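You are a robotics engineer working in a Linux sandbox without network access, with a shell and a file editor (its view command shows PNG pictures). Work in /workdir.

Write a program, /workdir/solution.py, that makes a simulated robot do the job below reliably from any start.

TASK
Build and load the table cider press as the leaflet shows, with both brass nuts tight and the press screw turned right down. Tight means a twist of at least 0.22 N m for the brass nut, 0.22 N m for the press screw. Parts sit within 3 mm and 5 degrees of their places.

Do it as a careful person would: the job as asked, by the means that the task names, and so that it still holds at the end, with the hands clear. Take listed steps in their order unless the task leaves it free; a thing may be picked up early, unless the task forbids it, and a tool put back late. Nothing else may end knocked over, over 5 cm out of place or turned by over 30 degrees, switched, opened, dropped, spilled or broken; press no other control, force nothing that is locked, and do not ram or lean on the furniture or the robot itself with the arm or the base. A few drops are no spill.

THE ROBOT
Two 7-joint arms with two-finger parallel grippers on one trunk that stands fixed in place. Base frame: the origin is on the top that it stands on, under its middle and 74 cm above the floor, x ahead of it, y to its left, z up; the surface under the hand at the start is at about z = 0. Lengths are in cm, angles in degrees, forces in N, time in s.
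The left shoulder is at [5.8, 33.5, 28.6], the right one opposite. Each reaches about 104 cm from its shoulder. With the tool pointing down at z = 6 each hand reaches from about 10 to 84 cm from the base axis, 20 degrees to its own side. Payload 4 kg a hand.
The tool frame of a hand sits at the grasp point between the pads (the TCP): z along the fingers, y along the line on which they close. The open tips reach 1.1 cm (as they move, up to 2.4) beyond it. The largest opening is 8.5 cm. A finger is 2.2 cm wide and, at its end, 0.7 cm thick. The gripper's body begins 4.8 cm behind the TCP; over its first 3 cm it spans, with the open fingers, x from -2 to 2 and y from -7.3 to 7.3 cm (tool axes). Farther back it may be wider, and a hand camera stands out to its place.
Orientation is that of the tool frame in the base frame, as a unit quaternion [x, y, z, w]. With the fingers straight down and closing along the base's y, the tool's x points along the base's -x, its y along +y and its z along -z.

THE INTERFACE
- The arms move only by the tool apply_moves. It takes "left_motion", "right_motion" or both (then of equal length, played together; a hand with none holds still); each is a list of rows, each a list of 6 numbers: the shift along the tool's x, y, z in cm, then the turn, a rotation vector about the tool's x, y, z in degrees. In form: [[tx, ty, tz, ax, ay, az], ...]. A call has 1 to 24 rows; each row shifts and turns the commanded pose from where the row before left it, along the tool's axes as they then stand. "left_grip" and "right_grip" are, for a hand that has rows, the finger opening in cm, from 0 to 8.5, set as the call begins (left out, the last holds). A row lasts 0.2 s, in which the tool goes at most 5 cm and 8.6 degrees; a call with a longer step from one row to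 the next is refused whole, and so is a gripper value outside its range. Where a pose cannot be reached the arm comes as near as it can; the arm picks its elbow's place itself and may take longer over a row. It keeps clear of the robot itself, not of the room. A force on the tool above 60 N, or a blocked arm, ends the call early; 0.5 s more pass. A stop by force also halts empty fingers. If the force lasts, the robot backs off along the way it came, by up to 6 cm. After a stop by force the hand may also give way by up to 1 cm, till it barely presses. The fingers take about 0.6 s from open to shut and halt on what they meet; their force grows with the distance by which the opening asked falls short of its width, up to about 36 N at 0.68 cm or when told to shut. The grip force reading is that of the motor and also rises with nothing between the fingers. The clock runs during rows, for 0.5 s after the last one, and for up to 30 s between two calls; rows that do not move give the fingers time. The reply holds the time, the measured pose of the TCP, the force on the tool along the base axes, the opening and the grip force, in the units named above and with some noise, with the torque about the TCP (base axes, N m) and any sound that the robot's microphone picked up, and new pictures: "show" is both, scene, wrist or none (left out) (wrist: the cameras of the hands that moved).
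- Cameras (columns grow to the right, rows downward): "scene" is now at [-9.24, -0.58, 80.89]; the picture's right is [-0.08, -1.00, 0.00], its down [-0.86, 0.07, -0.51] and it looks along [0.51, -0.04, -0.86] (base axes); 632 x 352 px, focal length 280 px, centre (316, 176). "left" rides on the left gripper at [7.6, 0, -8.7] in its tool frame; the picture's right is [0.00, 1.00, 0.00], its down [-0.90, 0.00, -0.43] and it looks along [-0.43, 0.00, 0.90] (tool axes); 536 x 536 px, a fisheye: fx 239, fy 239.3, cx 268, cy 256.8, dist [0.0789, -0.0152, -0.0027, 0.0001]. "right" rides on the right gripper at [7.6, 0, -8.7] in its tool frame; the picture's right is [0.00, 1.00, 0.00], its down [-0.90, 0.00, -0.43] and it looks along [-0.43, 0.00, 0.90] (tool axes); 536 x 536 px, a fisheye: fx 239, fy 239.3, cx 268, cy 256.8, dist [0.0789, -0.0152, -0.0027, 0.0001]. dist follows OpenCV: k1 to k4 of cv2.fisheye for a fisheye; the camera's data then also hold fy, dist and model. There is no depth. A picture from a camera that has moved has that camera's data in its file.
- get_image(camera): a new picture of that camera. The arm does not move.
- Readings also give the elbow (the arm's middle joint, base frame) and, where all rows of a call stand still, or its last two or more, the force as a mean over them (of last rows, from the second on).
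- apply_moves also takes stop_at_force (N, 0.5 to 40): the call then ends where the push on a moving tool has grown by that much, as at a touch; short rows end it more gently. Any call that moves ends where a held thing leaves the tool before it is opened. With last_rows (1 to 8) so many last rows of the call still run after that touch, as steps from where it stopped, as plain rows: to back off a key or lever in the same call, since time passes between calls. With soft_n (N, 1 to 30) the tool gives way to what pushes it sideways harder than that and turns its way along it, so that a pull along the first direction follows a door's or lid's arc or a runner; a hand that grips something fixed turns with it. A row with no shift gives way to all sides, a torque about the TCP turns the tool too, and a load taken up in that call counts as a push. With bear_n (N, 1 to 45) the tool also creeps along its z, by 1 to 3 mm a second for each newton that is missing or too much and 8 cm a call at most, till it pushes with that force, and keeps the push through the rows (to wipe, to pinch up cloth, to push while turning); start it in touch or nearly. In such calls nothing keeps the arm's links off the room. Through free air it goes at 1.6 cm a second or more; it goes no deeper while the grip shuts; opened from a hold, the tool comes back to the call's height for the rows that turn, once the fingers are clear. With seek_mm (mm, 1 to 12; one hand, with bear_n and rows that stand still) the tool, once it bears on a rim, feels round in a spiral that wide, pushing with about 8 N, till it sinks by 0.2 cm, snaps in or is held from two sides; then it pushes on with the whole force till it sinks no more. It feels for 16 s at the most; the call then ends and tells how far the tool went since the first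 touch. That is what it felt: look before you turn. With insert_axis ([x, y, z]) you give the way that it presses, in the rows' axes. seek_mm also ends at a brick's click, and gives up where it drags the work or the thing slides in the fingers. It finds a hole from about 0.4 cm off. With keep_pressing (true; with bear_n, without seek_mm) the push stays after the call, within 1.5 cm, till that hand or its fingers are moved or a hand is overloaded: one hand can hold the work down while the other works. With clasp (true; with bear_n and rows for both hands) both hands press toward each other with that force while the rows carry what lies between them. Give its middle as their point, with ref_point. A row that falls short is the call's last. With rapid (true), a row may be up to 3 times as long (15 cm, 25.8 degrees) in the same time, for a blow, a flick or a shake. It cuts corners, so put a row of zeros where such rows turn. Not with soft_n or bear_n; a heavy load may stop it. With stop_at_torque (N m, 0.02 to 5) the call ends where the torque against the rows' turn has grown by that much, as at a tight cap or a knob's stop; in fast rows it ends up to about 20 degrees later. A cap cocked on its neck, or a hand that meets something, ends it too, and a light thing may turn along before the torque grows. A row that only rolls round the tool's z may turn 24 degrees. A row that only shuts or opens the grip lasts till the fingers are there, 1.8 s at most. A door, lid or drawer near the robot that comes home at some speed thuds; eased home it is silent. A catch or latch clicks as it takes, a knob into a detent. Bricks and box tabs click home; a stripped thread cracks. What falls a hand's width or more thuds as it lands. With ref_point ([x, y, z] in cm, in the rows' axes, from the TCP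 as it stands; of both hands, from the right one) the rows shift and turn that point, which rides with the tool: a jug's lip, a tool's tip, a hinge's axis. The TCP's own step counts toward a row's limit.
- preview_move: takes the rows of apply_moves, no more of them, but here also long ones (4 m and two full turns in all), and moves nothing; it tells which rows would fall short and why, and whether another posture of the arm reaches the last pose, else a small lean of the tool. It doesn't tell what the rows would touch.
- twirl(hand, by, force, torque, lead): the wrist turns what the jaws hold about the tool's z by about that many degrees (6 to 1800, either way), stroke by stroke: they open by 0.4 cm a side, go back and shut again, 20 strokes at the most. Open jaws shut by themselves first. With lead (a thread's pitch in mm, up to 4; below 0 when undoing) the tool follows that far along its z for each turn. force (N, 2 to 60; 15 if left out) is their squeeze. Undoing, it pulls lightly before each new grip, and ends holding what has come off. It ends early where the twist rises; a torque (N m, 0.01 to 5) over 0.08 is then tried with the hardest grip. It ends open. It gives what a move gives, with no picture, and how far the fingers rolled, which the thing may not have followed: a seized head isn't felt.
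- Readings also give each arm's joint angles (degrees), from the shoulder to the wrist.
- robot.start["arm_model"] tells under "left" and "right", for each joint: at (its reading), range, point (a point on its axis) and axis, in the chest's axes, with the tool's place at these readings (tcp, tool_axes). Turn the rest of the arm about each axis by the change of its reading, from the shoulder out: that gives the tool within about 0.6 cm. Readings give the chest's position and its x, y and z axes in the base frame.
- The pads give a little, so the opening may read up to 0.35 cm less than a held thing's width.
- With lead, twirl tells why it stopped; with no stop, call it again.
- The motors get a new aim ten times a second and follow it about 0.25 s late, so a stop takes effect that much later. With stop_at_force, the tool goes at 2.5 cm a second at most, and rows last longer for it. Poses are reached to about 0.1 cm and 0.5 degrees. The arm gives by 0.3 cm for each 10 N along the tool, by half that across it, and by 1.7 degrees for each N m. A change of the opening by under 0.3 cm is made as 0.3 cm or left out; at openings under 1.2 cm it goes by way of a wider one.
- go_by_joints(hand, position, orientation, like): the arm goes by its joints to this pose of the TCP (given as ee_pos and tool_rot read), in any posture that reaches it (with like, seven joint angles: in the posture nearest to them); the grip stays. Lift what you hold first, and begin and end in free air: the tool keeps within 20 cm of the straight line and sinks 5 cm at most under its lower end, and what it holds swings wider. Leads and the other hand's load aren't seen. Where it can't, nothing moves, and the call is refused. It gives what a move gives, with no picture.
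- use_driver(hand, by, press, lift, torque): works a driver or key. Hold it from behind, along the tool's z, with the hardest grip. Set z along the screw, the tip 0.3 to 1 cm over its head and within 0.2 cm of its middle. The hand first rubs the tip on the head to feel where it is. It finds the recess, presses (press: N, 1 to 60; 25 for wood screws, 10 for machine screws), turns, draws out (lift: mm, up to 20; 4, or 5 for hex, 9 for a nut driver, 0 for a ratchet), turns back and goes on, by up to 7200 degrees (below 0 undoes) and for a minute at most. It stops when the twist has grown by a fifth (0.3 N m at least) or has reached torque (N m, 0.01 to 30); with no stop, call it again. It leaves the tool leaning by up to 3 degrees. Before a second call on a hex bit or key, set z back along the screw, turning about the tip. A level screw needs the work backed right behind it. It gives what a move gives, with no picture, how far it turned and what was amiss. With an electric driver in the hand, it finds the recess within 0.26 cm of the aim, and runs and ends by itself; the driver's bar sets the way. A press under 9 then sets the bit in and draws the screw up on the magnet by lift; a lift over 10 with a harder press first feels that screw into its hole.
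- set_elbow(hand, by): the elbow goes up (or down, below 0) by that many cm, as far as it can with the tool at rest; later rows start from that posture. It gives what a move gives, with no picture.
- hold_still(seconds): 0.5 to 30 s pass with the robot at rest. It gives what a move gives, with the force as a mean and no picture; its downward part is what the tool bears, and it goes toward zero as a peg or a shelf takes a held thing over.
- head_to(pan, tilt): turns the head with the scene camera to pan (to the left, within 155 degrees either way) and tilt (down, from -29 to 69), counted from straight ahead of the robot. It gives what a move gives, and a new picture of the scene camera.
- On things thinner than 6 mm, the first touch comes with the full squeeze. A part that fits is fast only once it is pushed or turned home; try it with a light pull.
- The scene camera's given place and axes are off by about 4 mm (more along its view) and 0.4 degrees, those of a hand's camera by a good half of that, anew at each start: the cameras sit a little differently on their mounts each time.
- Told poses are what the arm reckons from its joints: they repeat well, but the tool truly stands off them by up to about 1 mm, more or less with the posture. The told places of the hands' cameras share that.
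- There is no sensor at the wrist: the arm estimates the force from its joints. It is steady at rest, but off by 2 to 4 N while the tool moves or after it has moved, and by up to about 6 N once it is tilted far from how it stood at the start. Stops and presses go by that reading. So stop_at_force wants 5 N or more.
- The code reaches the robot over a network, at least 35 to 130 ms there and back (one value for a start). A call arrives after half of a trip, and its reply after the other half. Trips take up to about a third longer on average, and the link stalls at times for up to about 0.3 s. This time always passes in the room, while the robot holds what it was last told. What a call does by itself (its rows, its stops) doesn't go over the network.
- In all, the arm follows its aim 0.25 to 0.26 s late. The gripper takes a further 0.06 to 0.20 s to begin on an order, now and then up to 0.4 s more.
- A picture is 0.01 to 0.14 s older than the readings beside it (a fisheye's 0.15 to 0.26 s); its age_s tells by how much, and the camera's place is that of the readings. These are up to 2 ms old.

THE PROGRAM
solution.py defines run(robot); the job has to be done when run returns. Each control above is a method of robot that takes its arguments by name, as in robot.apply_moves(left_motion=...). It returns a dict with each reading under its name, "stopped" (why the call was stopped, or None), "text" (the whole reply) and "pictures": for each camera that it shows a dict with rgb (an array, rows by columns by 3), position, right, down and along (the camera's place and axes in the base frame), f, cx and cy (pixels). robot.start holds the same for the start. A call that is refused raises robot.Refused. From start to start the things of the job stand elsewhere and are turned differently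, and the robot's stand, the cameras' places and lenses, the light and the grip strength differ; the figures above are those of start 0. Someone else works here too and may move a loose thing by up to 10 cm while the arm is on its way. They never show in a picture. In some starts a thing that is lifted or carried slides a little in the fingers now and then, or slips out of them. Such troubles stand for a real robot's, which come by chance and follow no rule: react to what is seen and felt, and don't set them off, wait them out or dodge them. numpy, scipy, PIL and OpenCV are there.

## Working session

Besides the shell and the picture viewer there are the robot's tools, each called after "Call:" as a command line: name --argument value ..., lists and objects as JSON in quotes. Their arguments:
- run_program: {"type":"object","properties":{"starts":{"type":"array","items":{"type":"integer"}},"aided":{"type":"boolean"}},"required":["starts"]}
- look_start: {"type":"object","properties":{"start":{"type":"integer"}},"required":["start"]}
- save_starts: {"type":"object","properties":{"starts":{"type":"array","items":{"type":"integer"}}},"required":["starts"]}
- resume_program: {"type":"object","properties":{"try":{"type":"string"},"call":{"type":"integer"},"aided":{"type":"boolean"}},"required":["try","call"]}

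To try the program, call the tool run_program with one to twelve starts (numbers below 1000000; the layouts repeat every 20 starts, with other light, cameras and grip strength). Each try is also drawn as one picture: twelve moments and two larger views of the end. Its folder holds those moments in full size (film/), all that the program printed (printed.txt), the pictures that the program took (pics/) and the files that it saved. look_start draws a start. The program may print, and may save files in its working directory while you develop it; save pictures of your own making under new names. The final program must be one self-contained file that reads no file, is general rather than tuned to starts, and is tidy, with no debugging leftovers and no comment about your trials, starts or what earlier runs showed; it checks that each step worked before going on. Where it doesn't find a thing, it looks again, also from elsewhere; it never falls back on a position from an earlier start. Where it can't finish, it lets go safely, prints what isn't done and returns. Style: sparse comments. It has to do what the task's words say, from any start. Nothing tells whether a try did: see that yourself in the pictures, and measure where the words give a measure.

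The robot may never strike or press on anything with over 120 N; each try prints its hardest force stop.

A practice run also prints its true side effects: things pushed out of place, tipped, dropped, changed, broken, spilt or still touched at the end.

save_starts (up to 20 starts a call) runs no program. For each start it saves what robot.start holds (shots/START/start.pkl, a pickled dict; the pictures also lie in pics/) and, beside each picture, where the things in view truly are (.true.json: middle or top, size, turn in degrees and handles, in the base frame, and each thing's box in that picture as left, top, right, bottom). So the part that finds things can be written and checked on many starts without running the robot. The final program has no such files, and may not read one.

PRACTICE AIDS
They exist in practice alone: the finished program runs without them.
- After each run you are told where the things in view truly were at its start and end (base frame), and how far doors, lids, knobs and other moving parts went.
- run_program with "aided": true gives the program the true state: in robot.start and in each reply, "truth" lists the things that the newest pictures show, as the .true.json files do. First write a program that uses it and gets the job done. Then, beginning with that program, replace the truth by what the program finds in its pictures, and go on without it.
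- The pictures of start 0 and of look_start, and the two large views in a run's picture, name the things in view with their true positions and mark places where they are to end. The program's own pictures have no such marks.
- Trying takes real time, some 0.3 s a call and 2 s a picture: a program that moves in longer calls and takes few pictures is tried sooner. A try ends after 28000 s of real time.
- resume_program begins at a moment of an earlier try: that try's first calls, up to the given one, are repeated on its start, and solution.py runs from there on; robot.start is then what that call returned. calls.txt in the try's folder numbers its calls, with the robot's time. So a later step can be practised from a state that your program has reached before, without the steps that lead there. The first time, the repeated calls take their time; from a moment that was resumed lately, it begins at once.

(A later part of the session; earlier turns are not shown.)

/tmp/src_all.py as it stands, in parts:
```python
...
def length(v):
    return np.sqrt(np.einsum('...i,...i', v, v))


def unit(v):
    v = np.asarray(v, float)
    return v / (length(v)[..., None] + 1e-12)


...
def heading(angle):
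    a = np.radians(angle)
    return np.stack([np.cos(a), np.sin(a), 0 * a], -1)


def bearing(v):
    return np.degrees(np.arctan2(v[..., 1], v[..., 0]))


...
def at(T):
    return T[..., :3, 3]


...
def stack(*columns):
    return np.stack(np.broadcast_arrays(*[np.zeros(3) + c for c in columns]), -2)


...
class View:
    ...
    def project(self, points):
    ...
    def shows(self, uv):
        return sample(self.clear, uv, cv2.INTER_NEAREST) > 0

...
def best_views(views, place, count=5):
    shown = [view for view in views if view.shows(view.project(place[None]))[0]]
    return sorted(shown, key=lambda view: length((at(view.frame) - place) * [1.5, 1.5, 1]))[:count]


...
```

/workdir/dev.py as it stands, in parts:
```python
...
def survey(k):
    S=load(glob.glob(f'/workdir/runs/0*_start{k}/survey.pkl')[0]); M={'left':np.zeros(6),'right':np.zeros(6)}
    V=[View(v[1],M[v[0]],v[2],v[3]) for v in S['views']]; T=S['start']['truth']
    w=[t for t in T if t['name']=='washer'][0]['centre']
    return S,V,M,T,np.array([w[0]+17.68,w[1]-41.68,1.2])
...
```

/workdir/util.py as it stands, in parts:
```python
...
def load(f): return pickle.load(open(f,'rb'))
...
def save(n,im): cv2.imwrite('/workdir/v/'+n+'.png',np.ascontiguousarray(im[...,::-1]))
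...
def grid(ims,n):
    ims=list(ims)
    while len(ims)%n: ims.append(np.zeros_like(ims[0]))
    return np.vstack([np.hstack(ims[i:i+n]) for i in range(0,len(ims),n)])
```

```bash
cd /workdir && cat dev.py t2.py t3.py xl.py x7.py data.py util.py build.sh
```

```text
import glob,pickle,time,os
src=''.join(open(f).read() for f in sorted(glob.glob('/workdir/src/*.py')))
exec(compile(src,'/tmp/src_all.py','exec')); open('/tmp/src_all.py','w').write(src)
from util import load,save,grid
np.set_printoptions(precision=2,suppress=True,linewidth=200)
def survey(k):
    S=load(glob.glob(f'/workdir/runs/0*_start{k}/survey.pkl')[0]); M={'left':np.zeros(6),'right':np.zeros(6)}
    V=[View(v[1],M[v[0]],v[2],v[3]) for v in S['views']]; T=S['start']['truth']
    w=[t for t in T if t['name']=='washer'][0]['centre']
    return S,V,M,T,np.array([w[0]+17.68,w[1]-41.68,1.2])
def overlay(view,things,k=3,crop=None,mask=False):
    im=view.rgb.copy()
    if mask: im[view.clear==0]+=(0,0,70)
    im=cv2.resize(im.clip(0,255).astype('u1'),None,fx=k,fy=k,interpolation=cv2.INTER_CUBIC); so=Solids(things)
    for t in things:
        if not hasattr(t.shape,'edges'): continue
        for u in view.open_edges(t,so)[1]: cv2.circle(im,(int(round((u[0]+.5)*k-.5)),int(round((u[1]+.5)*k-.5))),1,(0,255,0),-1)
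    if crop is not None:
        c=(view.project(np.array(crop[0],float))*k).astype(int); h=crop[1]//2; im=np.pad(im,((2000,2000),(2000,2000),(0,0)))[c[1]-h+2000:c[1]+h+2000,c[0]-h+2000:c[0]+h+2000]
    return im
from dev import *
import sys
def calib(V,C):
    for idx in ([0,1,2],[11,12,13]):
        b=Thing(BASE,level(C,135)); fit(b,[V[i] for i in idx],[],[1,1,0,0,0,3],(5,5,4,3,2,1.5,1),True)
    return b
if __name__=='__main__':
  for k in map(int,sys.argv[1:]):
    S,V,M,T,C=survey(k); b=calib(V,C); R=(np.array([48,-2]),58)
    m=Map(V,1.2,2,['teal','white'],R); print('mat',cv2.minAreaRect(m.patch('teal')[:,:2].astype('f4')))
    found=[b]
    for sh,ri,fl,n in [(STAVE,0,1.2,13),(STAVE,1,0,3),(RING,0,1.2,2),(HOOP,0,1.2,2),(BAG,0,1.2,2),(PLATE,0,1.2,2),(BEAM,0,1.2,2),(RACK,0,1.2,3),(HOLDER,0,1.2,2),(NUT,0,1.2,4),(WASHER,0,2,4),(SCREW,0,1.2,2),(SCREW,1,1.2,3)]:
        t=time.time(); P=likely_poses(sh,sh.rests[ri],fl,V,R,n); t1=time.time()-t; o=[]
        for Tp,s in P:
            th=Thing(sh,Tp); vs=best_views(V,th.middle)
            if not vs: continue
            fit(th,vs,found,[.5,.5,.3,2,2,10],(4,3,2,1.5,1)); e,c,nn=proof(th,vs,found)
            o.append('(%.1f %.1f %.1f|s%.2f e%.2f c%.2f)'%(*th.middle,s,e,c))
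        print(sh.name,ri,'%.1f %.1fs'%(t1,time.time()-t),*o)
from t2 import *
R=(np.array([48,-2]),58)
def collect():
    out={}
    for k in range(20,36):
        S,V,M,T,C=survey(k); b=calib(V,C); L=[('base',b.T)]; found=[b]
        for sh,ri,fl,n in [(RING,0,1.2,1),(HOOP,0,1.2,1),(BAG,0,1.2,1),(PLATE,0,1.2,1),(BEAM,0,1.2,1),(STAVE,0,1.2,10),(RACK,0,1.2,2),(HOLDER,0,1.2,1),(NUT,0,1.2,2),(WASHER,0,2,2),(SCREW,0,1.2,1),(SCREW,1,1.2,2)]:
            reg=R if sh not in(SCREW,HOLDER) else (C[:2]+[-3.5,23.8],14)
            for Tp,s in likely_poses(sh,sh.rests[ri],fl,V,reg,n):
                th=Thing(sh,Tp); vs=best_views(V,th.middle)
                if not vs: continue
                if sh is RING: search(th,vs[:2],found,[.3,.3,0,0,0,18],300)
                fit(th,vs,found,[.5,.5,0,0,0,10] if ri==0 else [.5,.5,.3,5,5,10],(4,3,2,1.5,1)); e,c,nn=proof(th,vs,found)
                if e>.42 and c>.45 and s>.45: L.append((sh.name+('L' if ri else ''),th.T)); found.append(th)
        m=Map(V,1.2,2,['teal'],R); r=cv2.minAreaRect(m.patch('teal')[:,:2].astype('f4'))
        print(k,np.round(r[0]-C[:2],1),np.round(r[1],1),round(r[2],1),[n[-6:] for n,_ in L if n!='stave'][6:],sum(n=='stave' for n,_ in L))
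        out[k]=(M,L)
    pickle.dump(out,open('inst.pkl','wb'))
if __name__=='__main__': collect()

import pickle,time
np.set_printoptions(precision=2,suppress=True,linewidth=200)
def go(a,g,**k):
    s=a.follow(a.sweep([at(a.aim),at(g)],g),**k)
    if s or a.off(g): print('OFF',a.side,at(g),at(a.tool),s,a.joints)
def settle(a,g,n=4):
    for i in range(n):
        e=inverse(a.tool)@g
        if length(at(e))<.03 and length(turn_of(e))<.3: break
        a.send([np.r_[at(e),turn_of(e)],np.zeros(6),np.zeros(6)])
    e=inverse(a.tool)@g; a.aim=g; print('settle',i,at(e),turn_of(e))
def st(a,m):
    r=a.reading; s=a.side; t=r['text'].split('\n'); k=[x for x in t if not x.startswith(('left_','right_','time','chest','head','hardest','stops so','stopped')) and x]
    print(m,r['time'],at(a.tool),'yaw %.0f j7 %.0f'%(bearing(axis(a.tool,0)),a.joints[6]),'F',r[s+'_ft_force'],'T',r[s+'_ft_torque'],'o',a.opening,r['stopped'],k)
def shot(a,n):
    a.send([np.zeros(6)]*3,show='wrist'); pickle.dump((a.reading['pictures'][a.side],a.reading['text'],a.tool,a.reading.get('truth')),open(n+'.pkl','wb'))
Z=np.zeros(6)

import pickle,time
def plan(C):
    def cam(x,y,z,yaw): return np.array([x,y,z])-7.6*heading(yaw),yaw
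    P=[('left',[32,42,36],-110,0,False)]
    P+=[('right',C+[0,0,28]-2*heading(y),y,0,True) for y in (170,60,-60)]
    P+=[('right',*cam(56,-22,28,-60),0,True),('right',*cam(68,-32,24,0),8,True),('right',*cam(68,-14,24,20),8,True),('right',*cam(24,-12,33,120),0,True),('right',[42,-42,38],90,0,False)]
    P+=[('left',*cam(26,30,32,-110),0,True),('left',*cam(14,14,32,-150),0,True),('left',*cam(20,0,32,-130),0,True),('left',*cam(34,16,32,-60),0,True)]
    P+=[('left',C+[0,0,28]-2*heading(y),y,0,True) for y in (-165,-45,75)]
    return P
def run(robot):
    t0=time.time()
    A={s:Arm(robot,s) for s in('left','right')}; out={'start':robot.start,'views':[]}
    tr=robot.start['truth']; out['log']=[]
    if isinstance(tr,dict): tr=tr.get('things') or [t for v in tr.values() for t in (v['things'] if isinstance(v,dict) else v)]
    w=[t for t in tr if t['name']=='washer']
    b=w[0]['centre'] if w else (25.1,33.6)
    C=np.array([b[0]+17.68,b[1]-41.68,0])
    for k,(s,p,yaw,tilt,look) in enumerate(plan(C)):
        a=A[s]; g=down(p,yaw)@pitch(tilt); st=a.follow(a.sweep([at(a.aim),at(g)],g),look=look)
        if st or a.off(g): print('OFF',a.side,p,yaw,st,a.joints,a.posture(g))
        if look: out['views'].append((a.side,a.reading['pictures'][a.side],a.tool,a.opening,a.joints,a.posture(g)[0],a.reading.get('truth')))
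        q=a.posture(g)[0]; el=a.shoulder+a.upper*(np.sin(np.radians(q[1]))*heading(q[0]*a.sense[0])+np.cos(np.radians(q[1]))*UP)
        d=length(el-a.reading[s+'_elbow']); log=[k,s,d,a.joints,q,a.reading['time']]
        if d>6:
            a.reading=robot.set_elbow(hand=s,by=20); log+=[length(el-a.reading[s+'_elbow']),a.joints,a.reading['time'],at(a.tool)-at(g),a.reading['text'][:300]]; a.trim(1)
        out['log'].append(log)
        if k==8: out['scene']=robot.get_image(camera='scene')['pictures']['scene']
    pickle.dump(out,open('survey.pkl','wb'))
    print('real',round(t0%10000),round(time.time()-t0),a.reading['time'])
from util import *
import glob
def surveys():
    return {int(f.split('start')[1].split('/')[0]):load(f) for f in sorted(glob.glob('runs/0*/survey.pkl'),key=lambda f:f[-13:])}
import numpy as np, cv2, pickle
def load(f): return pickle.load(open(f,'rb'))
def proj(p,P):
    d=np.asarray(P,float)-p['position']; x=d@p['right']; y=d@p['down']; z=d@p['along']
    if 'dist' not in p: return np.stack([x/z*p['f']+p['cx'],y/z*p['f']+p['cy']],-1)
    r=np.hypot(x,y)+1e-12; t=np.arctan2(r,z); k=p['dist']; t2=t*t
    td=t*(1+t2*(k[0]+t2*(k[1]+t2*(k[2]+t2*k[3]))))
    return np.stack([x/r*td*p['f']+p['cx'],y/r*td*p['fy']+p['cy']],-1)
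def flat(p,fov=90,n=1200):
    g=(np.arange(n)-n/2)/(n/2)*np.tan(np.radians(fov/2)); X,Y=np.meshgrid(g,g)
    P=p['position']+p['along']+X[...,None]*p['right']+Y[...,None]*p['down']
    uv=proj(p,P).astype('f4'); return cv2.remap(p['rgb'],uv[...,0],uv[...,1],cv2.INTER_CUBIC)
def save(n,im): cv2.imwrite('/workdir/v/'+n+'.png',np.ascontiguousarray(im[...,::-1]))
def rays(p,uv):
    uv=np.asarray(uv,float)
    if 'dist' not in p:
        d=p['along']+((uv[...,0]-p['cx'])/p['f'])[...,None]*p['right']+((uv[...,1]-p['cy'])/p['f'])[...,None]*p['down']
        return d/np.linalg.norm(d,axis=-1,keepdims=True)
    x=(uv[...,0]-p['cx'])/p['f']; y=(uv[...,1]-p['cy'])/p['fy']; td=np.hypot(x,y)+1e-12; t=td.copy(); k=p['dist']
    for _ in range(12):
        t2=t*t; t=td/(1+t2*(k[0]+t2*(k[1]+t2*(k[2]+t2*k[3]))))
    s=np.sin(t)/td
    return (x*s)[...,None]*p['right']+(y*s)[...,None]*p['down']+np.cos(t)[...,None]*p['along']
def hit(p,uv,z):
    d=rays(p,uv); return p['position']+d*((z-p['position'][2])/d[...,2])[...,None]
def tri(obs):
    M=np.zeros((3,3));b=np.zeros(3)
    for p,uv in obs:
        d=rays(p,uv); Q=np.eye(3)-np.outer(d,d); M+=Q; b+=Q@p['position']
    X=np.linalg.solve(M,b); return X.round(2),[np.round(proj(p,X)-uv,1) for p,uv in obs]
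def plane(p,o,ex,ey,w,h,s):
    X,Y=np.meshgrid((np.arange(int(w*s))+.5)/s-w/2,h/2-(np.arange(int(h*s))+.5)/s)
    P=np.asarray(o,float)+X[...,None]*np.asarray(ex,float)+Y[...,None]*np.asarray(ey,float)
    uv=proj(p,P).astype('f4'); return cv2.remap(p['rgb'],uv[...,0],uv[...,1],cv2.INTER_CUBIC)
def top(p,c,z,w,s,yaw=0,h=None):
    a=np.radians(yaw); return plane(p,[c[0],c[1],z],[np.cos(a),np.sin(a),0],[-np.sin(a),np.cos(a),0],w,h or w,s)
def grid(ims,n):
    ims=list(ims)
    while len(ims)%n: ims.append(np.zeros_like(ims[0]))
    return np.vstack([np.hstack(ims[i:i+n]) for i in range(0,len(ims),n)])
#!/bin/sh
cd /workdir && cat src/*.py > solution.py && python3 -m py_compile solution.py
```

View /workdir/start0/pics/000_scene.png

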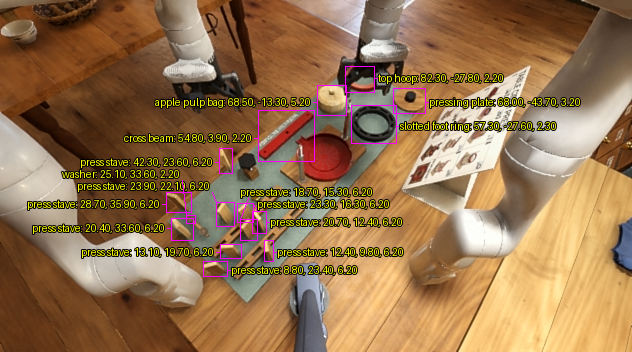

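```bash
cd /workdir && ls runs runs/012* runs/009_start20 v && python3 -c "
import json
d=json.load(open('shots/0/pics/000_scene.true.json'))
for t in (d if isinstance(d,list) else d['things']): print(t)
" | cut -c1-330; cat x9.py
```

```text
runs:
002_start1
003_start0
004_start0
005_start0
006_start0
007_start0
008_start0
009_start20
009_start24
009_start25
009_start30
010_start21
010_start22
010_start23
010_start26
010_start27
010_start28
010_start29
010_start31
010_start32
010_start33
010_start34
010_start35
011_start0
012_start0

runs/009_start20:
calls.txt
film
film.png
pics
printed.txt
solution.py
survey.pkl

runs/012_start0:
calls.txt
film
film.png
n4.pkl
n8.pkl
pics
printed.txt
s0.pkl
s1.pkl
s2.pkl
s3.pkl
s4.pkl
s5.pkl
s6.pkl
s7.pkl
solution.py

v:
a.png
b.png
leaf0.png
leaf1.png
leaf2.png
m0.png
m1.png
sc0.png
sc12.png
sc16.png
sc4.png
sc8.png
{'name': 'slotted foot ring', 'centre': [57.3, -27.6, 2.3], 'size': [15.3, 16.1, 2.2], 'yaw': 135.0, 'tilt': 0, 'foot_top_z': [1.2, 3.4], 'box': [351, 105, 396, 143]}
{'name': 'press stave', 'centre': [20.4, 33.6, 6.2], 'size': [0.9, 3.0, 10.0], 'yaw': -55.0, 'tilt': 0, 'foot_top_z': [1.2, 11.2], 'box': [171, 218, 193, 240]}
{'name': 'press stave', 'centre': [8.8, 23.4, 6.2], 'size': [0.9, 3.0, 10.0], 'yaw': 12.0, 'tilt': 0, 'foot_top_z': [1.2, 11.2], 'box': [203, 261, 227, 276]}
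{'name': 'press stave', 'centre': [23.3, 16.3, 6.2], 'size': [0.9, 3.0, 10.0], 'yaw': -135.0, 'tilt': 0, 'foot_top_z': [1.2, 11.2], 'box': [237, 203, 253, 222]}
{'name': 'press stave', 'centre': [13.1, 19.7, 6.2], 'size': [0.9, 3.0, 10.0], 'yaw': 0.0, 'tilt': 0, 'foot_top_z': [1.2, 11.2], 'box': [220, 244, 241, 258]}
{'name': 'press stave', 'centre': [18.7, 15.3, 6.2], 'size': [0.9, 3.0, 10.0], 'yaw': -129.0, 'tilt': 0, 'foot_top_z': [1.2, 11.2], 'box': [240, 219, 257, 240]}
{'name': 'press stave', 'centre': [42.3, 23.6, 6.2], 'size': [0.9, 3.0, 10.0], 'yaw': -75.0, 'tilt': 0, 'foot_top_z': [1.2, 11.2], 'box': [219, 148, 232, 173]}
{'name': 'press stave', 'centre': [28.7, 35.9, 6.2], 'size': [0.9, 3.0, 10.0], 'yaw': 158.0, 'tilt': 0, 'foot_top_z': [1.2, 11.2], 'box': [166, 192, 191, 212]}
{'name': 'press stave', 'centre': [23.9, 22.1, 6.2], 'size': [0.9, 3.0, 10.0], 'yaw': -118.0, 'tilt': 0, 'foot_top_z': [1.2, 11.2], 'box': [216, 202, 234, 226]}
{'name': 'press stave', 'centre': [20.7, 12.4, 6.2], 'size': [0.9, 3.0, 10.0], 'yaw': 124.0, 'tilt': 0, 'foot_top_z': [1.2, 11.2], 'box': [252, 211, 266, 233]}
{'name': 'press stave', 'centre': [12.4, 9.8, 6.2], 'size': [0.9, 3.0, 10.0], 'yaw': -86.0, 'tilt': 0, 'foot_top_z': [1.2, 11.2], 'box': [264, 240, 273, 261]}
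{'name': 'top hoop', 'centre': [82.3, -27.8, 2.2], 'size': [15.8, 15.8, 2.0], 'yaw': -129.0, 'tilt': 0, 'foot_top_z': [1.2, 3.2], 'box': [345, 66, 374, 92]}
{'name': 'apple pulp bag', 'centre': [68.5, -13.3, 5.2], 'size': [11.0, 11.0, 7.9], 'yaw': 135.0, 'tilt': 0, 'foot_top_z': [1.2, 9.1], 'box': [317, 85, 346, 115]}
{'name': 'pressing plate', 'centre': [68.0, -43.7, 3.2], 'size': [11.8, 11.8, 3.9], 'yaw': 86.0, 'tilt': 0, 'foot_top_z': [1.2, 5.1], 'box': [393, 88, 425, 113]}
{'name': 'cross beam', 'centre': [54.8, 3.9, 2.2], 'size': [25.4, 3.4, 2.0], 'yaw': 135.0, 'tilt': 0, 'foot_top_z': [1.2, 3.2], 'box': [258, 110, 314, 161]}
{'name': 'washer', 'centre': [25.1, 33.6, 2.2], 'size': [2.6, 2.6, 0.4], 'yaw': 135.0, 'tilt': 0, 'foot_top_z': [2.0, 2.4], 'box': [186, 215, 195, 223]}
def run(robot):
    a=Arm(robot,'left'); C=np.array([42.78,-8.08,0]); P=C+11*heading(135); N=np.array([30.97,14.41,0]); S=np.array([39.3,15.75,0])
    a.grip(4.6); go(a,down(N+26*UP,195)); go(a,down(N+12*UP,195)); a.line(down(N+3.75*UP,195),1.5); settle(a,down(N+3.75*UP,195)); a.grip(0); st(a,'nut')
    go(a,down(N+30*UP,210)); go(a,down(P+30*UP,120)); go(a,down(P+24.4*UP,120),step=1.5); settle(a,down(P+24.4*UP,120))
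    a.line(down(P+22.*UP,120),.15,stop_at_force=5); st(a,'touch')
    a.send([[0,0,0,0,0,12]]*24,bear_n=6); st(a,'roll')
    a.send([[0,0,-.05,0,0,0]]*6+[Z]*3,stop_at_force=6); st(a,'pull')
    a.send([Z]*3,bear_n=3); st(a,'bear')
    for i in range(3):
        a.reading=robot.twirl(hand='left',by=1800,lead=1.25,torque=.35); st(a,'twirl'); a.trim(1); shot(a,'n%d'%(4+i))
        if a.reading['stopped'] or 'fingers rolled: 1800' not in a.reading['text']: break
    a.reading=robot.twirl(hand='left',by=60,lead=1.25,torque=.35); st(a,'twirl'); a.trim(1)
    a.line(raised(a.aim,8)); shot(a,'n8')
    go(a,down(S+28*UP,188),grip=0); go(a,down(S+14*UP,188)); a.line(down(S+11*UP,188),.2,stop_at_force=5); a.send([Z]*3,bear_n=3); st(a,'top'); top=at(a.tool)[2]-2.42; a.trim(1)
    a.line(down(S+20*UP,188),grip=7); shot(a,'s0'); g=down(S+(top+.3)*UP,188); a.line(g,1.5); settle(a,g); shot(a,'s1'); a.grip(0); st(a,'screw')
    a.line(raised(g,6),1.5); a.line(down(S+32*UP,188)); shot(a,'s2'); z=top+.3-1.2+18.8
    go(a,down(C+32*UP,135)); g=down(C+(z+1.5)*UP,135); a.line(g,1.5); settle(a,g); shot(a,'s3')
    a.line(raised(g,-6),.2,stop_at_force=5); st(a,'touch'); shot(a,'s4')
    a.send([Z]*4,bear_n=6,seek_mm=4); st(a,'seek'); shot(a,'s5')
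    for i in range(2): a.send([[0,0,0,0,0,12]]*11,bear_n=6); st(a,'roll')
    a.send([[0,0,-.05,0,0,0]]*6+[Z]*3,stop_at_force=6); st(a,'pull'); held=a.reading['left_ft_force'][2]<-3
    a.send([Z]*3,bear_n=3); st(a,'bear'); shot(a,'s6')
    for i in range(3*held):
        a.reading=robot.twirl(hand='left',by=1800,lead=1.5,torque=.35); st(a,'twirl'); a.trim(1); shot(a,'s%d'%(7+i))
        if a.reading['stopped'] or 'fingers rolled: 1800' not in a.reading['text']: break
```

View /workdir/v/m0.png

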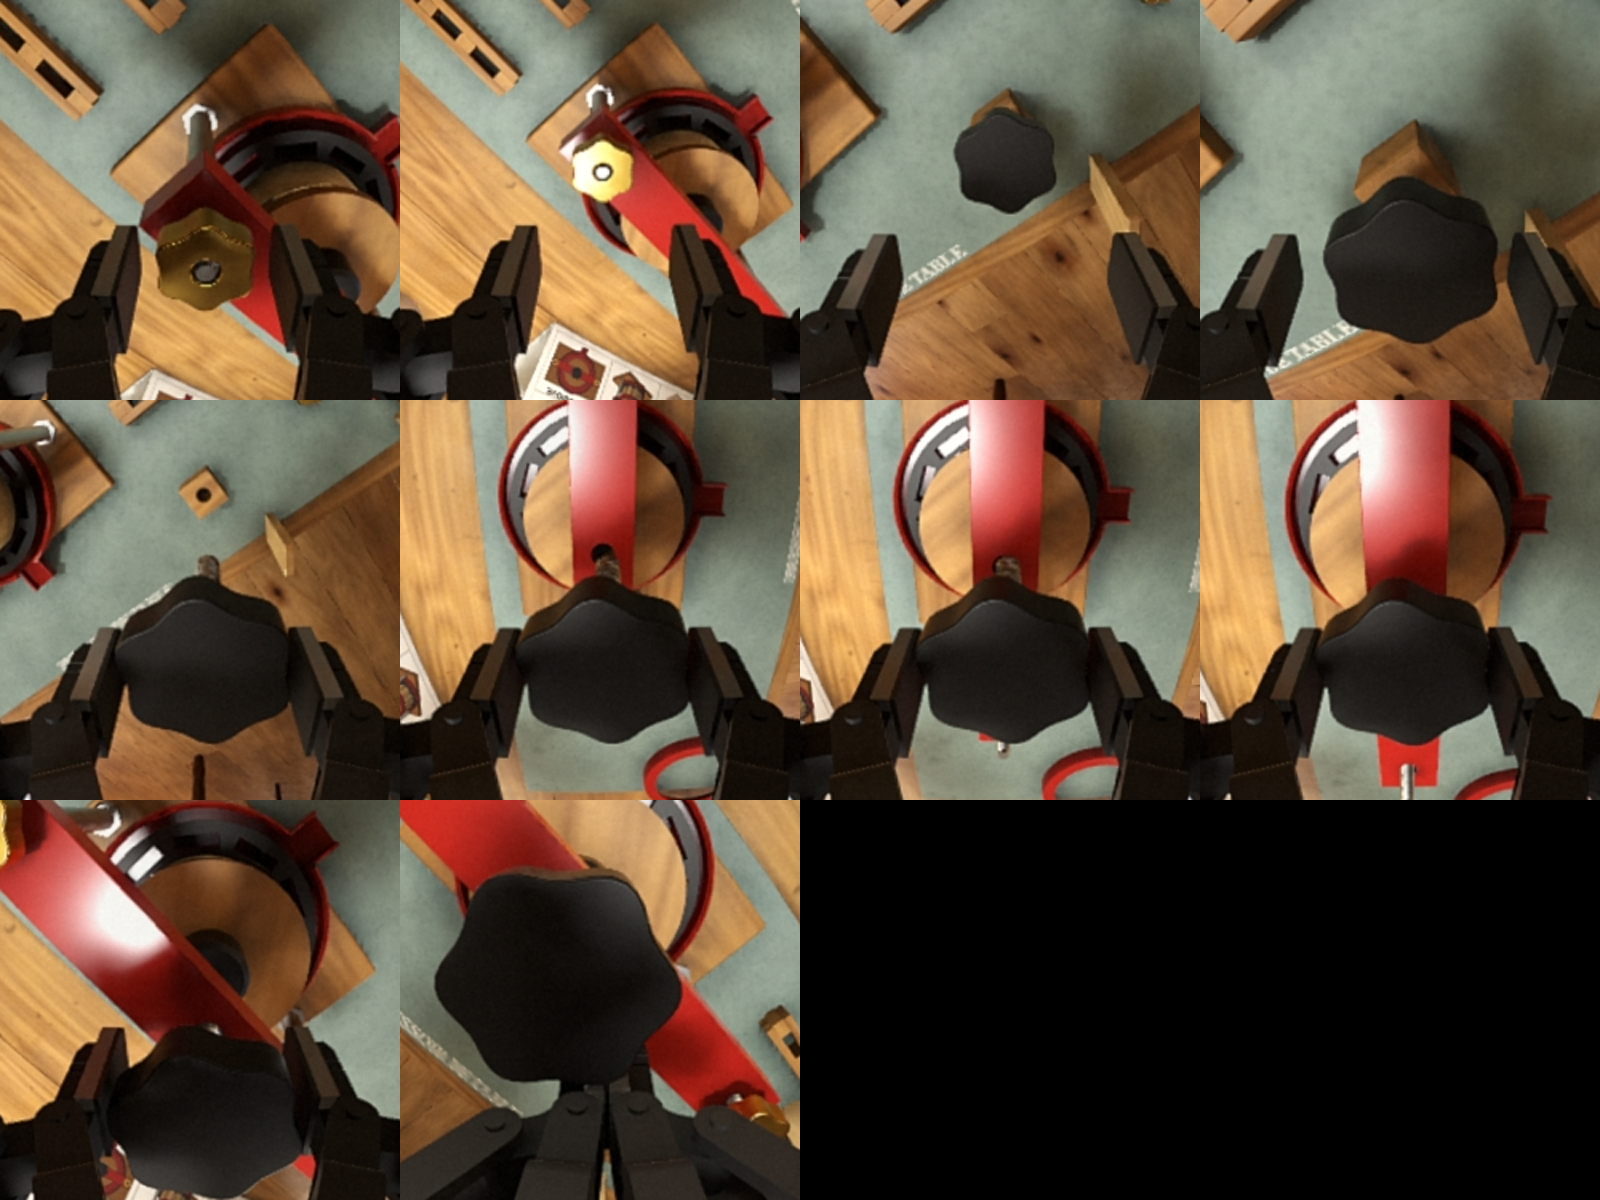

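```bash
cd /workdir && cat runs/012_start0/printed.txt | cut -c1-420; cat runs/012_start0/calls.txt | tail -5 | cut -c1-200
```

```text
settle 1 [ 0.   -0.01 -0.01] [ 0.11  0.01 -0.07]
nut 176.3 [30.94 14.43  3.73] yaw -165 j7 110 F [-1.5, 0.0, 0.2] T [0.08, -0.23, -0.1] o 2.95 None ["left joints allow a turn about the tool's z of: [120.0, -360.0]"]
settle 2 [ 0.01 -0.03 -0.01] [ 0.1  -0.06 -0.  ]
touch 194.3 [35.06 -0.36 22.46] yaw 120 j7 -165 F [-0.9, 0.1, 0.7] T [-0.02, -0.19, -0.06] o 2.95 stopped in row 15 (left hand): the force on the tool changed by as much as was asked; the commanded pose now lies on the row's line, as far along as the tool got ["left joints allow a turn about the tool's z of: [360.0, -70.0]"]
roll 202.3 [35.08 -0.29 22.34] yaw -168 j7 92 F [-1.1, 1.7, 7.5] T [0.06, 0.1, 0.07] o 2.92 None ["left joints allow a turn about the tool's z of: [120.0, -350.0]"]
pull 204.7 [35.08 -0.29 22.34] yaw -168 j7 92 F [-0.3, 0.2, -0.1] T [0.02, 0.07, 0.01] o 2.92 None ["left joints allow a turn about the tool's z of: [120.0, -350.0]"]
bear 205.8 [35.08 -0.29 22.34] yaw -168 j7 92 F [-0.8, 1.1, 5.1] T [0.06, 0.07, 0.01] o 2.92 None ["left joints allow a turn about the tool's z of: [120.0, -350.0]"]
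twirl 265.5 [35.01 -0.28 22.19] yaw 92 j7 175 F [0.1, -0.3, 0.4] T [0.03, -0.05, -0.15] o 4.48 None ['fingers rolled: 820.0', 'strokes: 6']
twirl 279.7 [35.01 -0.33 22.17] yaw 93 j7 175 F [-0.9, -0.1, 0.9] T [0.02, -0.05, -0.15] o 4.48 None ['fingers rolled: 60.0', 'strokes: 1']
top 290.3 [39.25 15.68 12.89] yaw -172 j7 101 F [-2.6, 0.9, 3.1] T [-0.06, -0.09, 0.03] o 0.0 None ["left joints allow a turn about the tool's z of: [100.0, -360.0]"]
settle 3 [ 0.06  0.05 -0.04] [-0.24  0.21  0.02]
screw 303.4 [39.36 15.77 10.76] yaw -172 j7 99 F [-2.0, -0.5, 0.5] T [-0.17, -0.34, 0.03] o 5.56 None ["left joints allow a turn about the tool's z of: [100.0, -360.0]"]
settle 3 [-0.07  0.04 -0.02] [ 0.04  0.11 -0.18]
touch 319.8 [42.68 -8.08 28.04] yaw 135 j7 147 F [-0.6, -0.3, -0.8] T [-0.01, -0.03, -0.05] o 5.56 stopped in row 12 (left hand): the force on the tool changed by as much as was asked; the commanded pose now lies on the row's line, as far along as the tool got ["left joints allow a turn about the tool's z of: [30.0, -360.0]"]
seek 340.8 [43.06 -8.35 24.54] yaw 134 j7 148 F [-10.4, 9.6, 6.2] T [0.04, 0.04, 0.05] o 5.56 None ["left joints allow a turn about the tool's z of: [30.0, -360.0]", 'the left tool went since the first touch: [0.35, -0.22, -0.05]']
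roll 343.8 [43.34 -8.4  24.23] yaw 94 j7 176 F [-3.8, 3.1, -13.4] T [-0.2, -0.67, -0.2] o 5.36 None ['left hand out of reach, approached as far as the arm can: row 4 (row 4: joint 6, 7 at its end (1 is at the shoulder); short by 0.0 cm and 7.0 degrees)', "left joints allow a turn about the tool's z of: [0.0, -360.0]"]
roll 344.6 [43.35 -8.36 24.28] yaw 94 j7 174 F [-3.0, 3.9, -12.5] T [-0.04, -0.5, -0.15] o 5.36 None ['left hand out of reach, approached as far as the arm can: row 1 (row 1: joint 6, 7 at its end (1 is at the shoulder); short by 0.0 cm and 12.0 degrees)', "left joints allow a turn about the tool's z of: [0.0, -360.0]"]
pull 345.7 [43.39 -8.43 23.96] yaw 94 j7 175 F [-1.6, 2.4, -6.4] T [0.23, -0.22, 0.0] o 5.36 stopped in row 2 (left hand): the force on the tool changed by as much as was asked; the commanded pose now lies on the row's line, as far along as the tool got ["left joints allow a turn about the tool's z of: [0.0, -360.0]"]
bear 346.8 [43.41 -8.54 23.35] yaw 94 j7 175 F [1.1, 1.3, -3.6] T [0.34, -0.28, 0.1] o 5.36 None ["left joints allow a turn about the tool's z of: [0.0, -360.0]"]
twirl 365.4 [43.31 -7.96 23.02] yaw -87 j7 2 F [-1.5, 1.5, 0.8] T [0.01, -0.16, -0.07] o 0.0 the grip shut on nothing ['fingers rolled: 0.0', 'strokes: 0']
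167 345.7 s apply_moves
168 346.8 s apply_moves
169 348.0 s apply_moves
170 365.4 s twirl
171 366.6 s apply_moves
```

```bash
cd /workdir && cat > mos.py <<'EOF'
from dev import *
import sys
def mosaic(V,z=1.2,s=5,c=(48,-2),h=58):
    n=int(2*h*s); g=(np.arange(n)+.5)/s
    P=np.stack(np.broadcast_arrays(c[0]+h-g[:,None],c[1]+h-g[None,:],z),-1).astype(float)
    acc=0;tot=1e-9
    for v in V:
        uv=v.project(P).astype('f4'); ray=P-at(v.frame); w=v.shows(uv)*(unit(ray)[...,2].clip(max=0))**24*(30/length(ray))**8
        acc=acc+w[...,None]*cv2.remap(v.rgb,uv,None,cv2.INTER_LINEAR); tot=tot+w
    return (acc/tot[...,None]).clip(0,255).astype('u1')
if __name__=='__main__':
    ims=[]
    for k in map(int,sys.argv[1:]):
        S,V,M,T,C=survey(k); im=np.ascontiguousarray(mosaic(V)); cv2.putText(im,str(k-20),(10,30),0,1,(255,255,0),2); ims.append(im)
    save('a',grid(ims,3))
EOF
python3 mos.py 24 25 26 27 29 30
```

```text
(no output)
```

View /workdir/v/a.png

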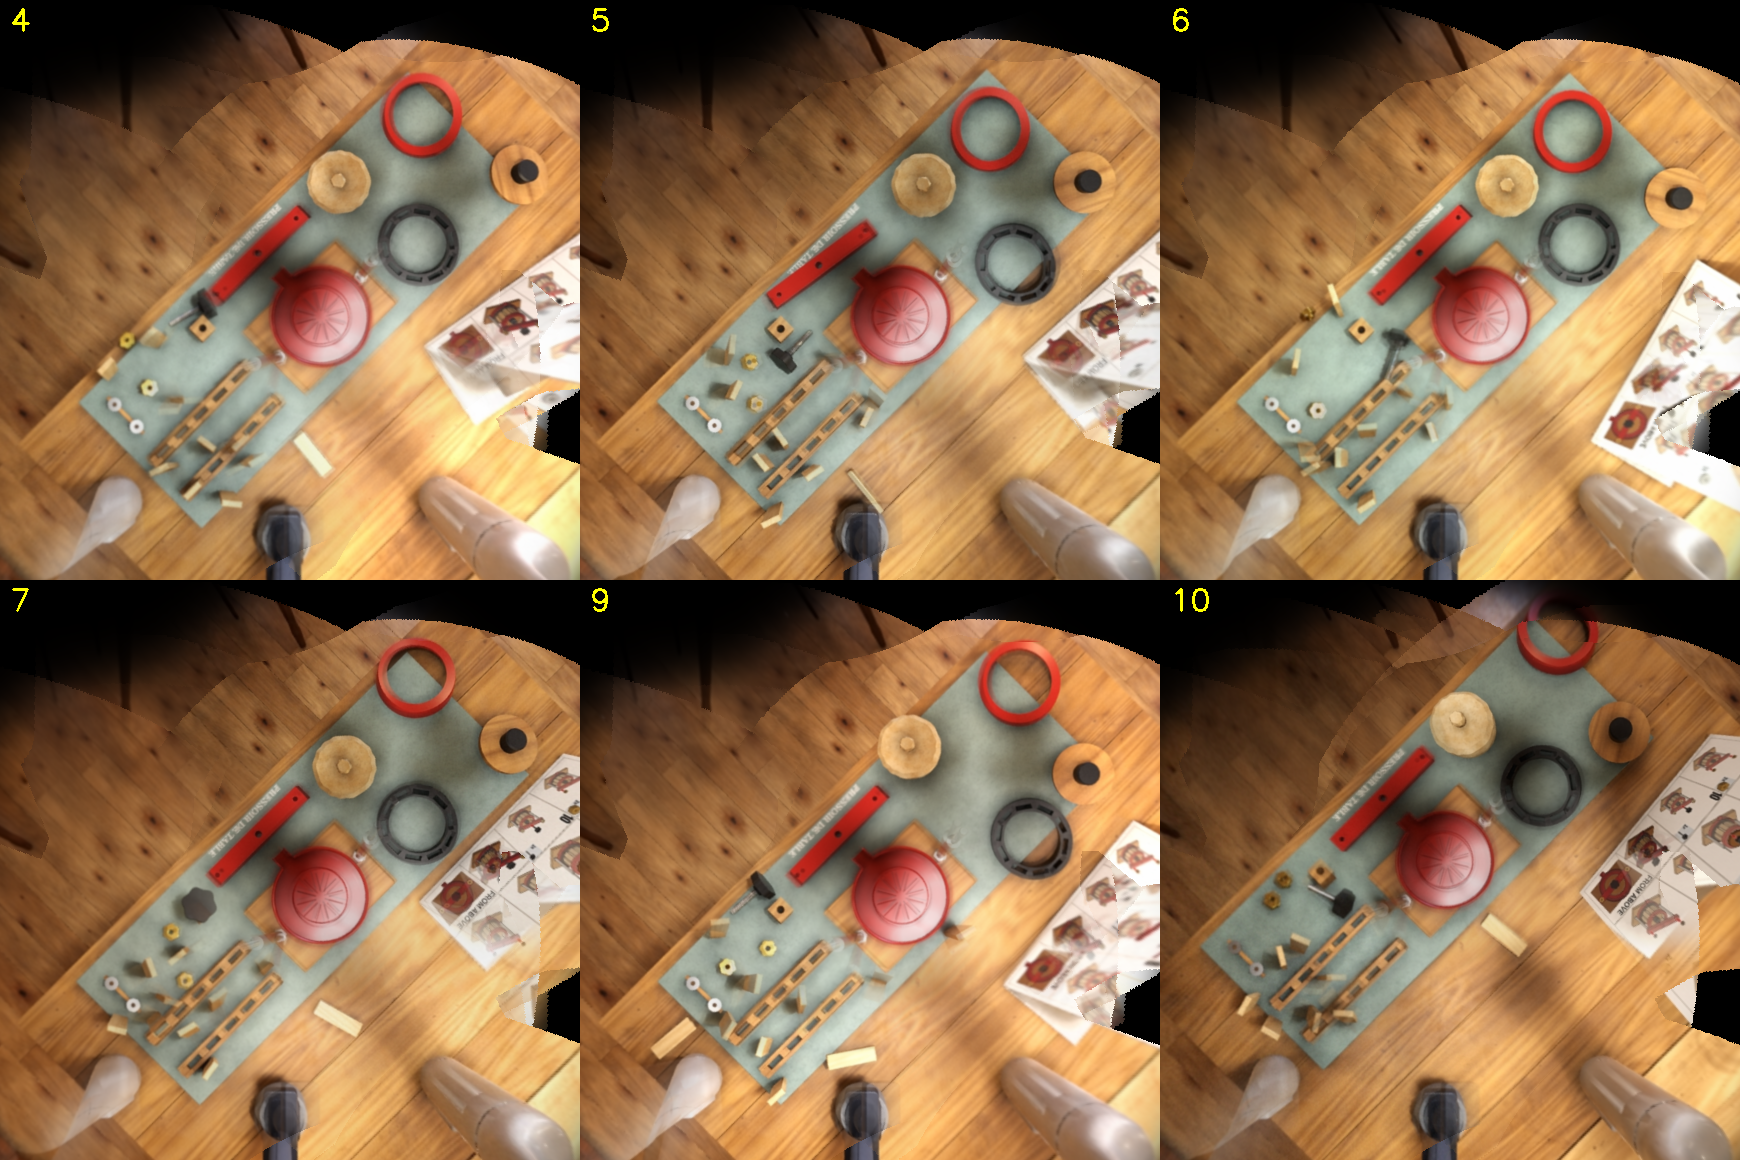

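```bash
cd /workdir && cat > c1.py <<'EOF'
from dev import *
I=pickle.load(open('inst.pkl','rb'))
def crop(v,c,z,w,s,yaw=0):
    g=(np.arange(int(w*s))+.5)/s-w/2
    P=np.array([c[0],c[1],z])+g[None,:,None]*heading(yaw)-g[:,None,None]*heading(yaw+90)
    return cv2.remap(v.rgb,v.project(P).astype('f4'),None,cv2.INTER_CUBIC).clip(0,255).astype('u1')
ims=[]
for k in (20,24,27,30):
    S,V,M,T,C=survey(k); M['left'][:]=I[k][0]['left']; M['right'][:]=I[k][0]['right']
    w=[t for n,t in I[k][1] if n=='washer']; c=(at(w[0])+at(w[1]))/2; print(k,c-C,length(at(w[0])-at(w[1])),bearing(at(w[0])-at(w[1])))
    for v in best_views(V,c)[:2]: ims.append(crop(v,c,2,12,30,45))
    l=[t for t in T if t['name']=='press stave' and t['centre'][2]<3]
    if l:
        c=np.array(l[0]['centre']); print(l[0])
        for v in best_views(V,c)[:2]: ims.append(crop(v,c,.9,12,30,l[0]['yaw']))
save('a',grid(ims,5))
EOF
python3 c1.py
```

```text
20 [-19.62  39.49   0.8 ] 5.966184488527592 44.789307908246094
24 [-19.79  39.49   0.8 ] 6.015662752705994 45.1130949107956
{'name': 'press stave', 'centre': [15.2, -6.3, 0.5], 'size': [0.9, 3.0, 10.0], 'yaw': -47.0, 'tilt': 90, 'foot_top_z': [0.0, 0.9]}
27 [-19.78  39.6    0.8 ] 6.0104568588959015 44.80206138841219
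{'name': 'press stave', 'centre': [18.2, -11.6, 0.5], 'size': [0.9, 3.0, 10.0], 'yaw': -29.0, 'tilt': 90, 'foot_top_z': [0.0, 0.9]}Traceback (most recent call last):
  File "/workdir/c1.py", line 10, in <module>
    w=[t for n,t in I[k][1] if n=='washer']; c=(at(w[0])+at(w[1]))/2; print(k,c-C,length(at(w[0])-at(w[1])),bearing(at(w[0])-at(w[1])))
                                                            ~^^^
IndexError: list index out of range
```

View /workdir/v/a.png

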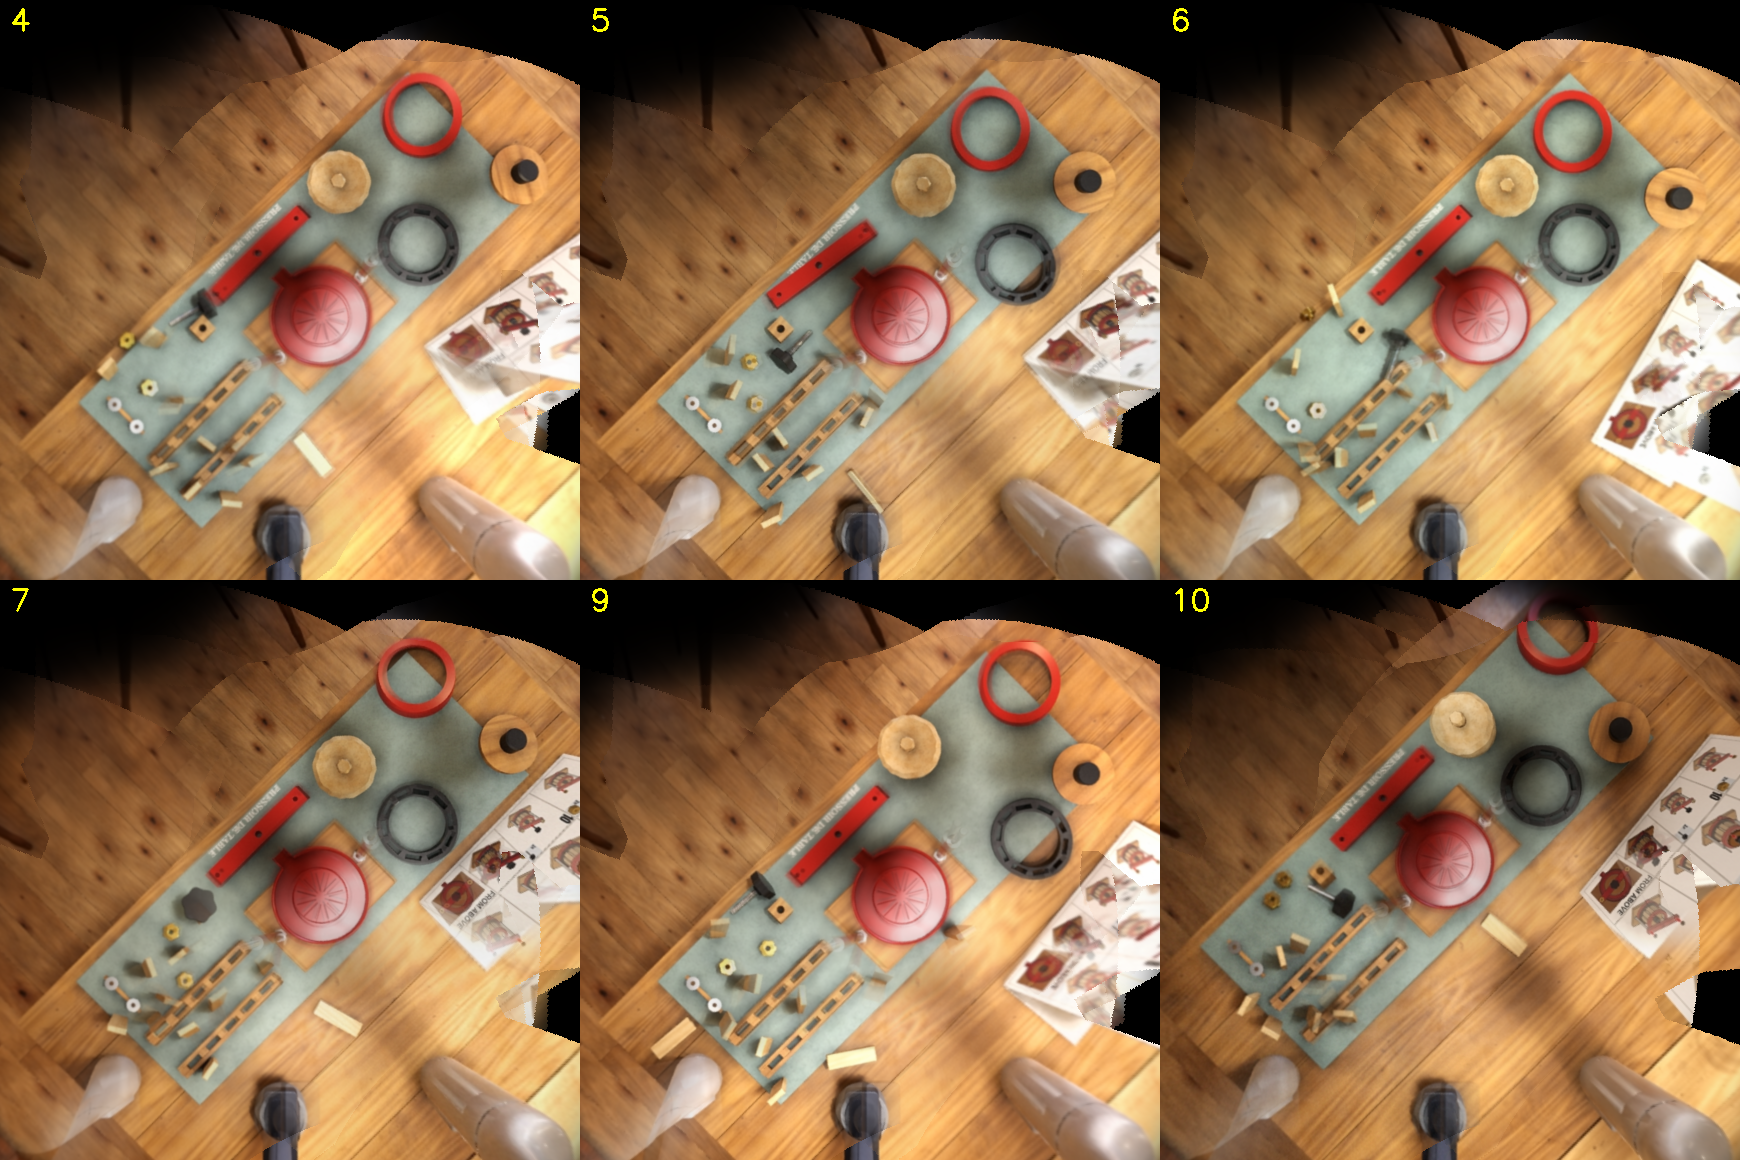

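```bash
cd /workdir && sed -i "s/    w=\[t for n,t in I\[k\]\[1\] if n=='washer'\].*/    c=C+[-19.8,39.55,.8]/" c1.py && python3 c1.py >/dev/null
```

```text
(no output)
```

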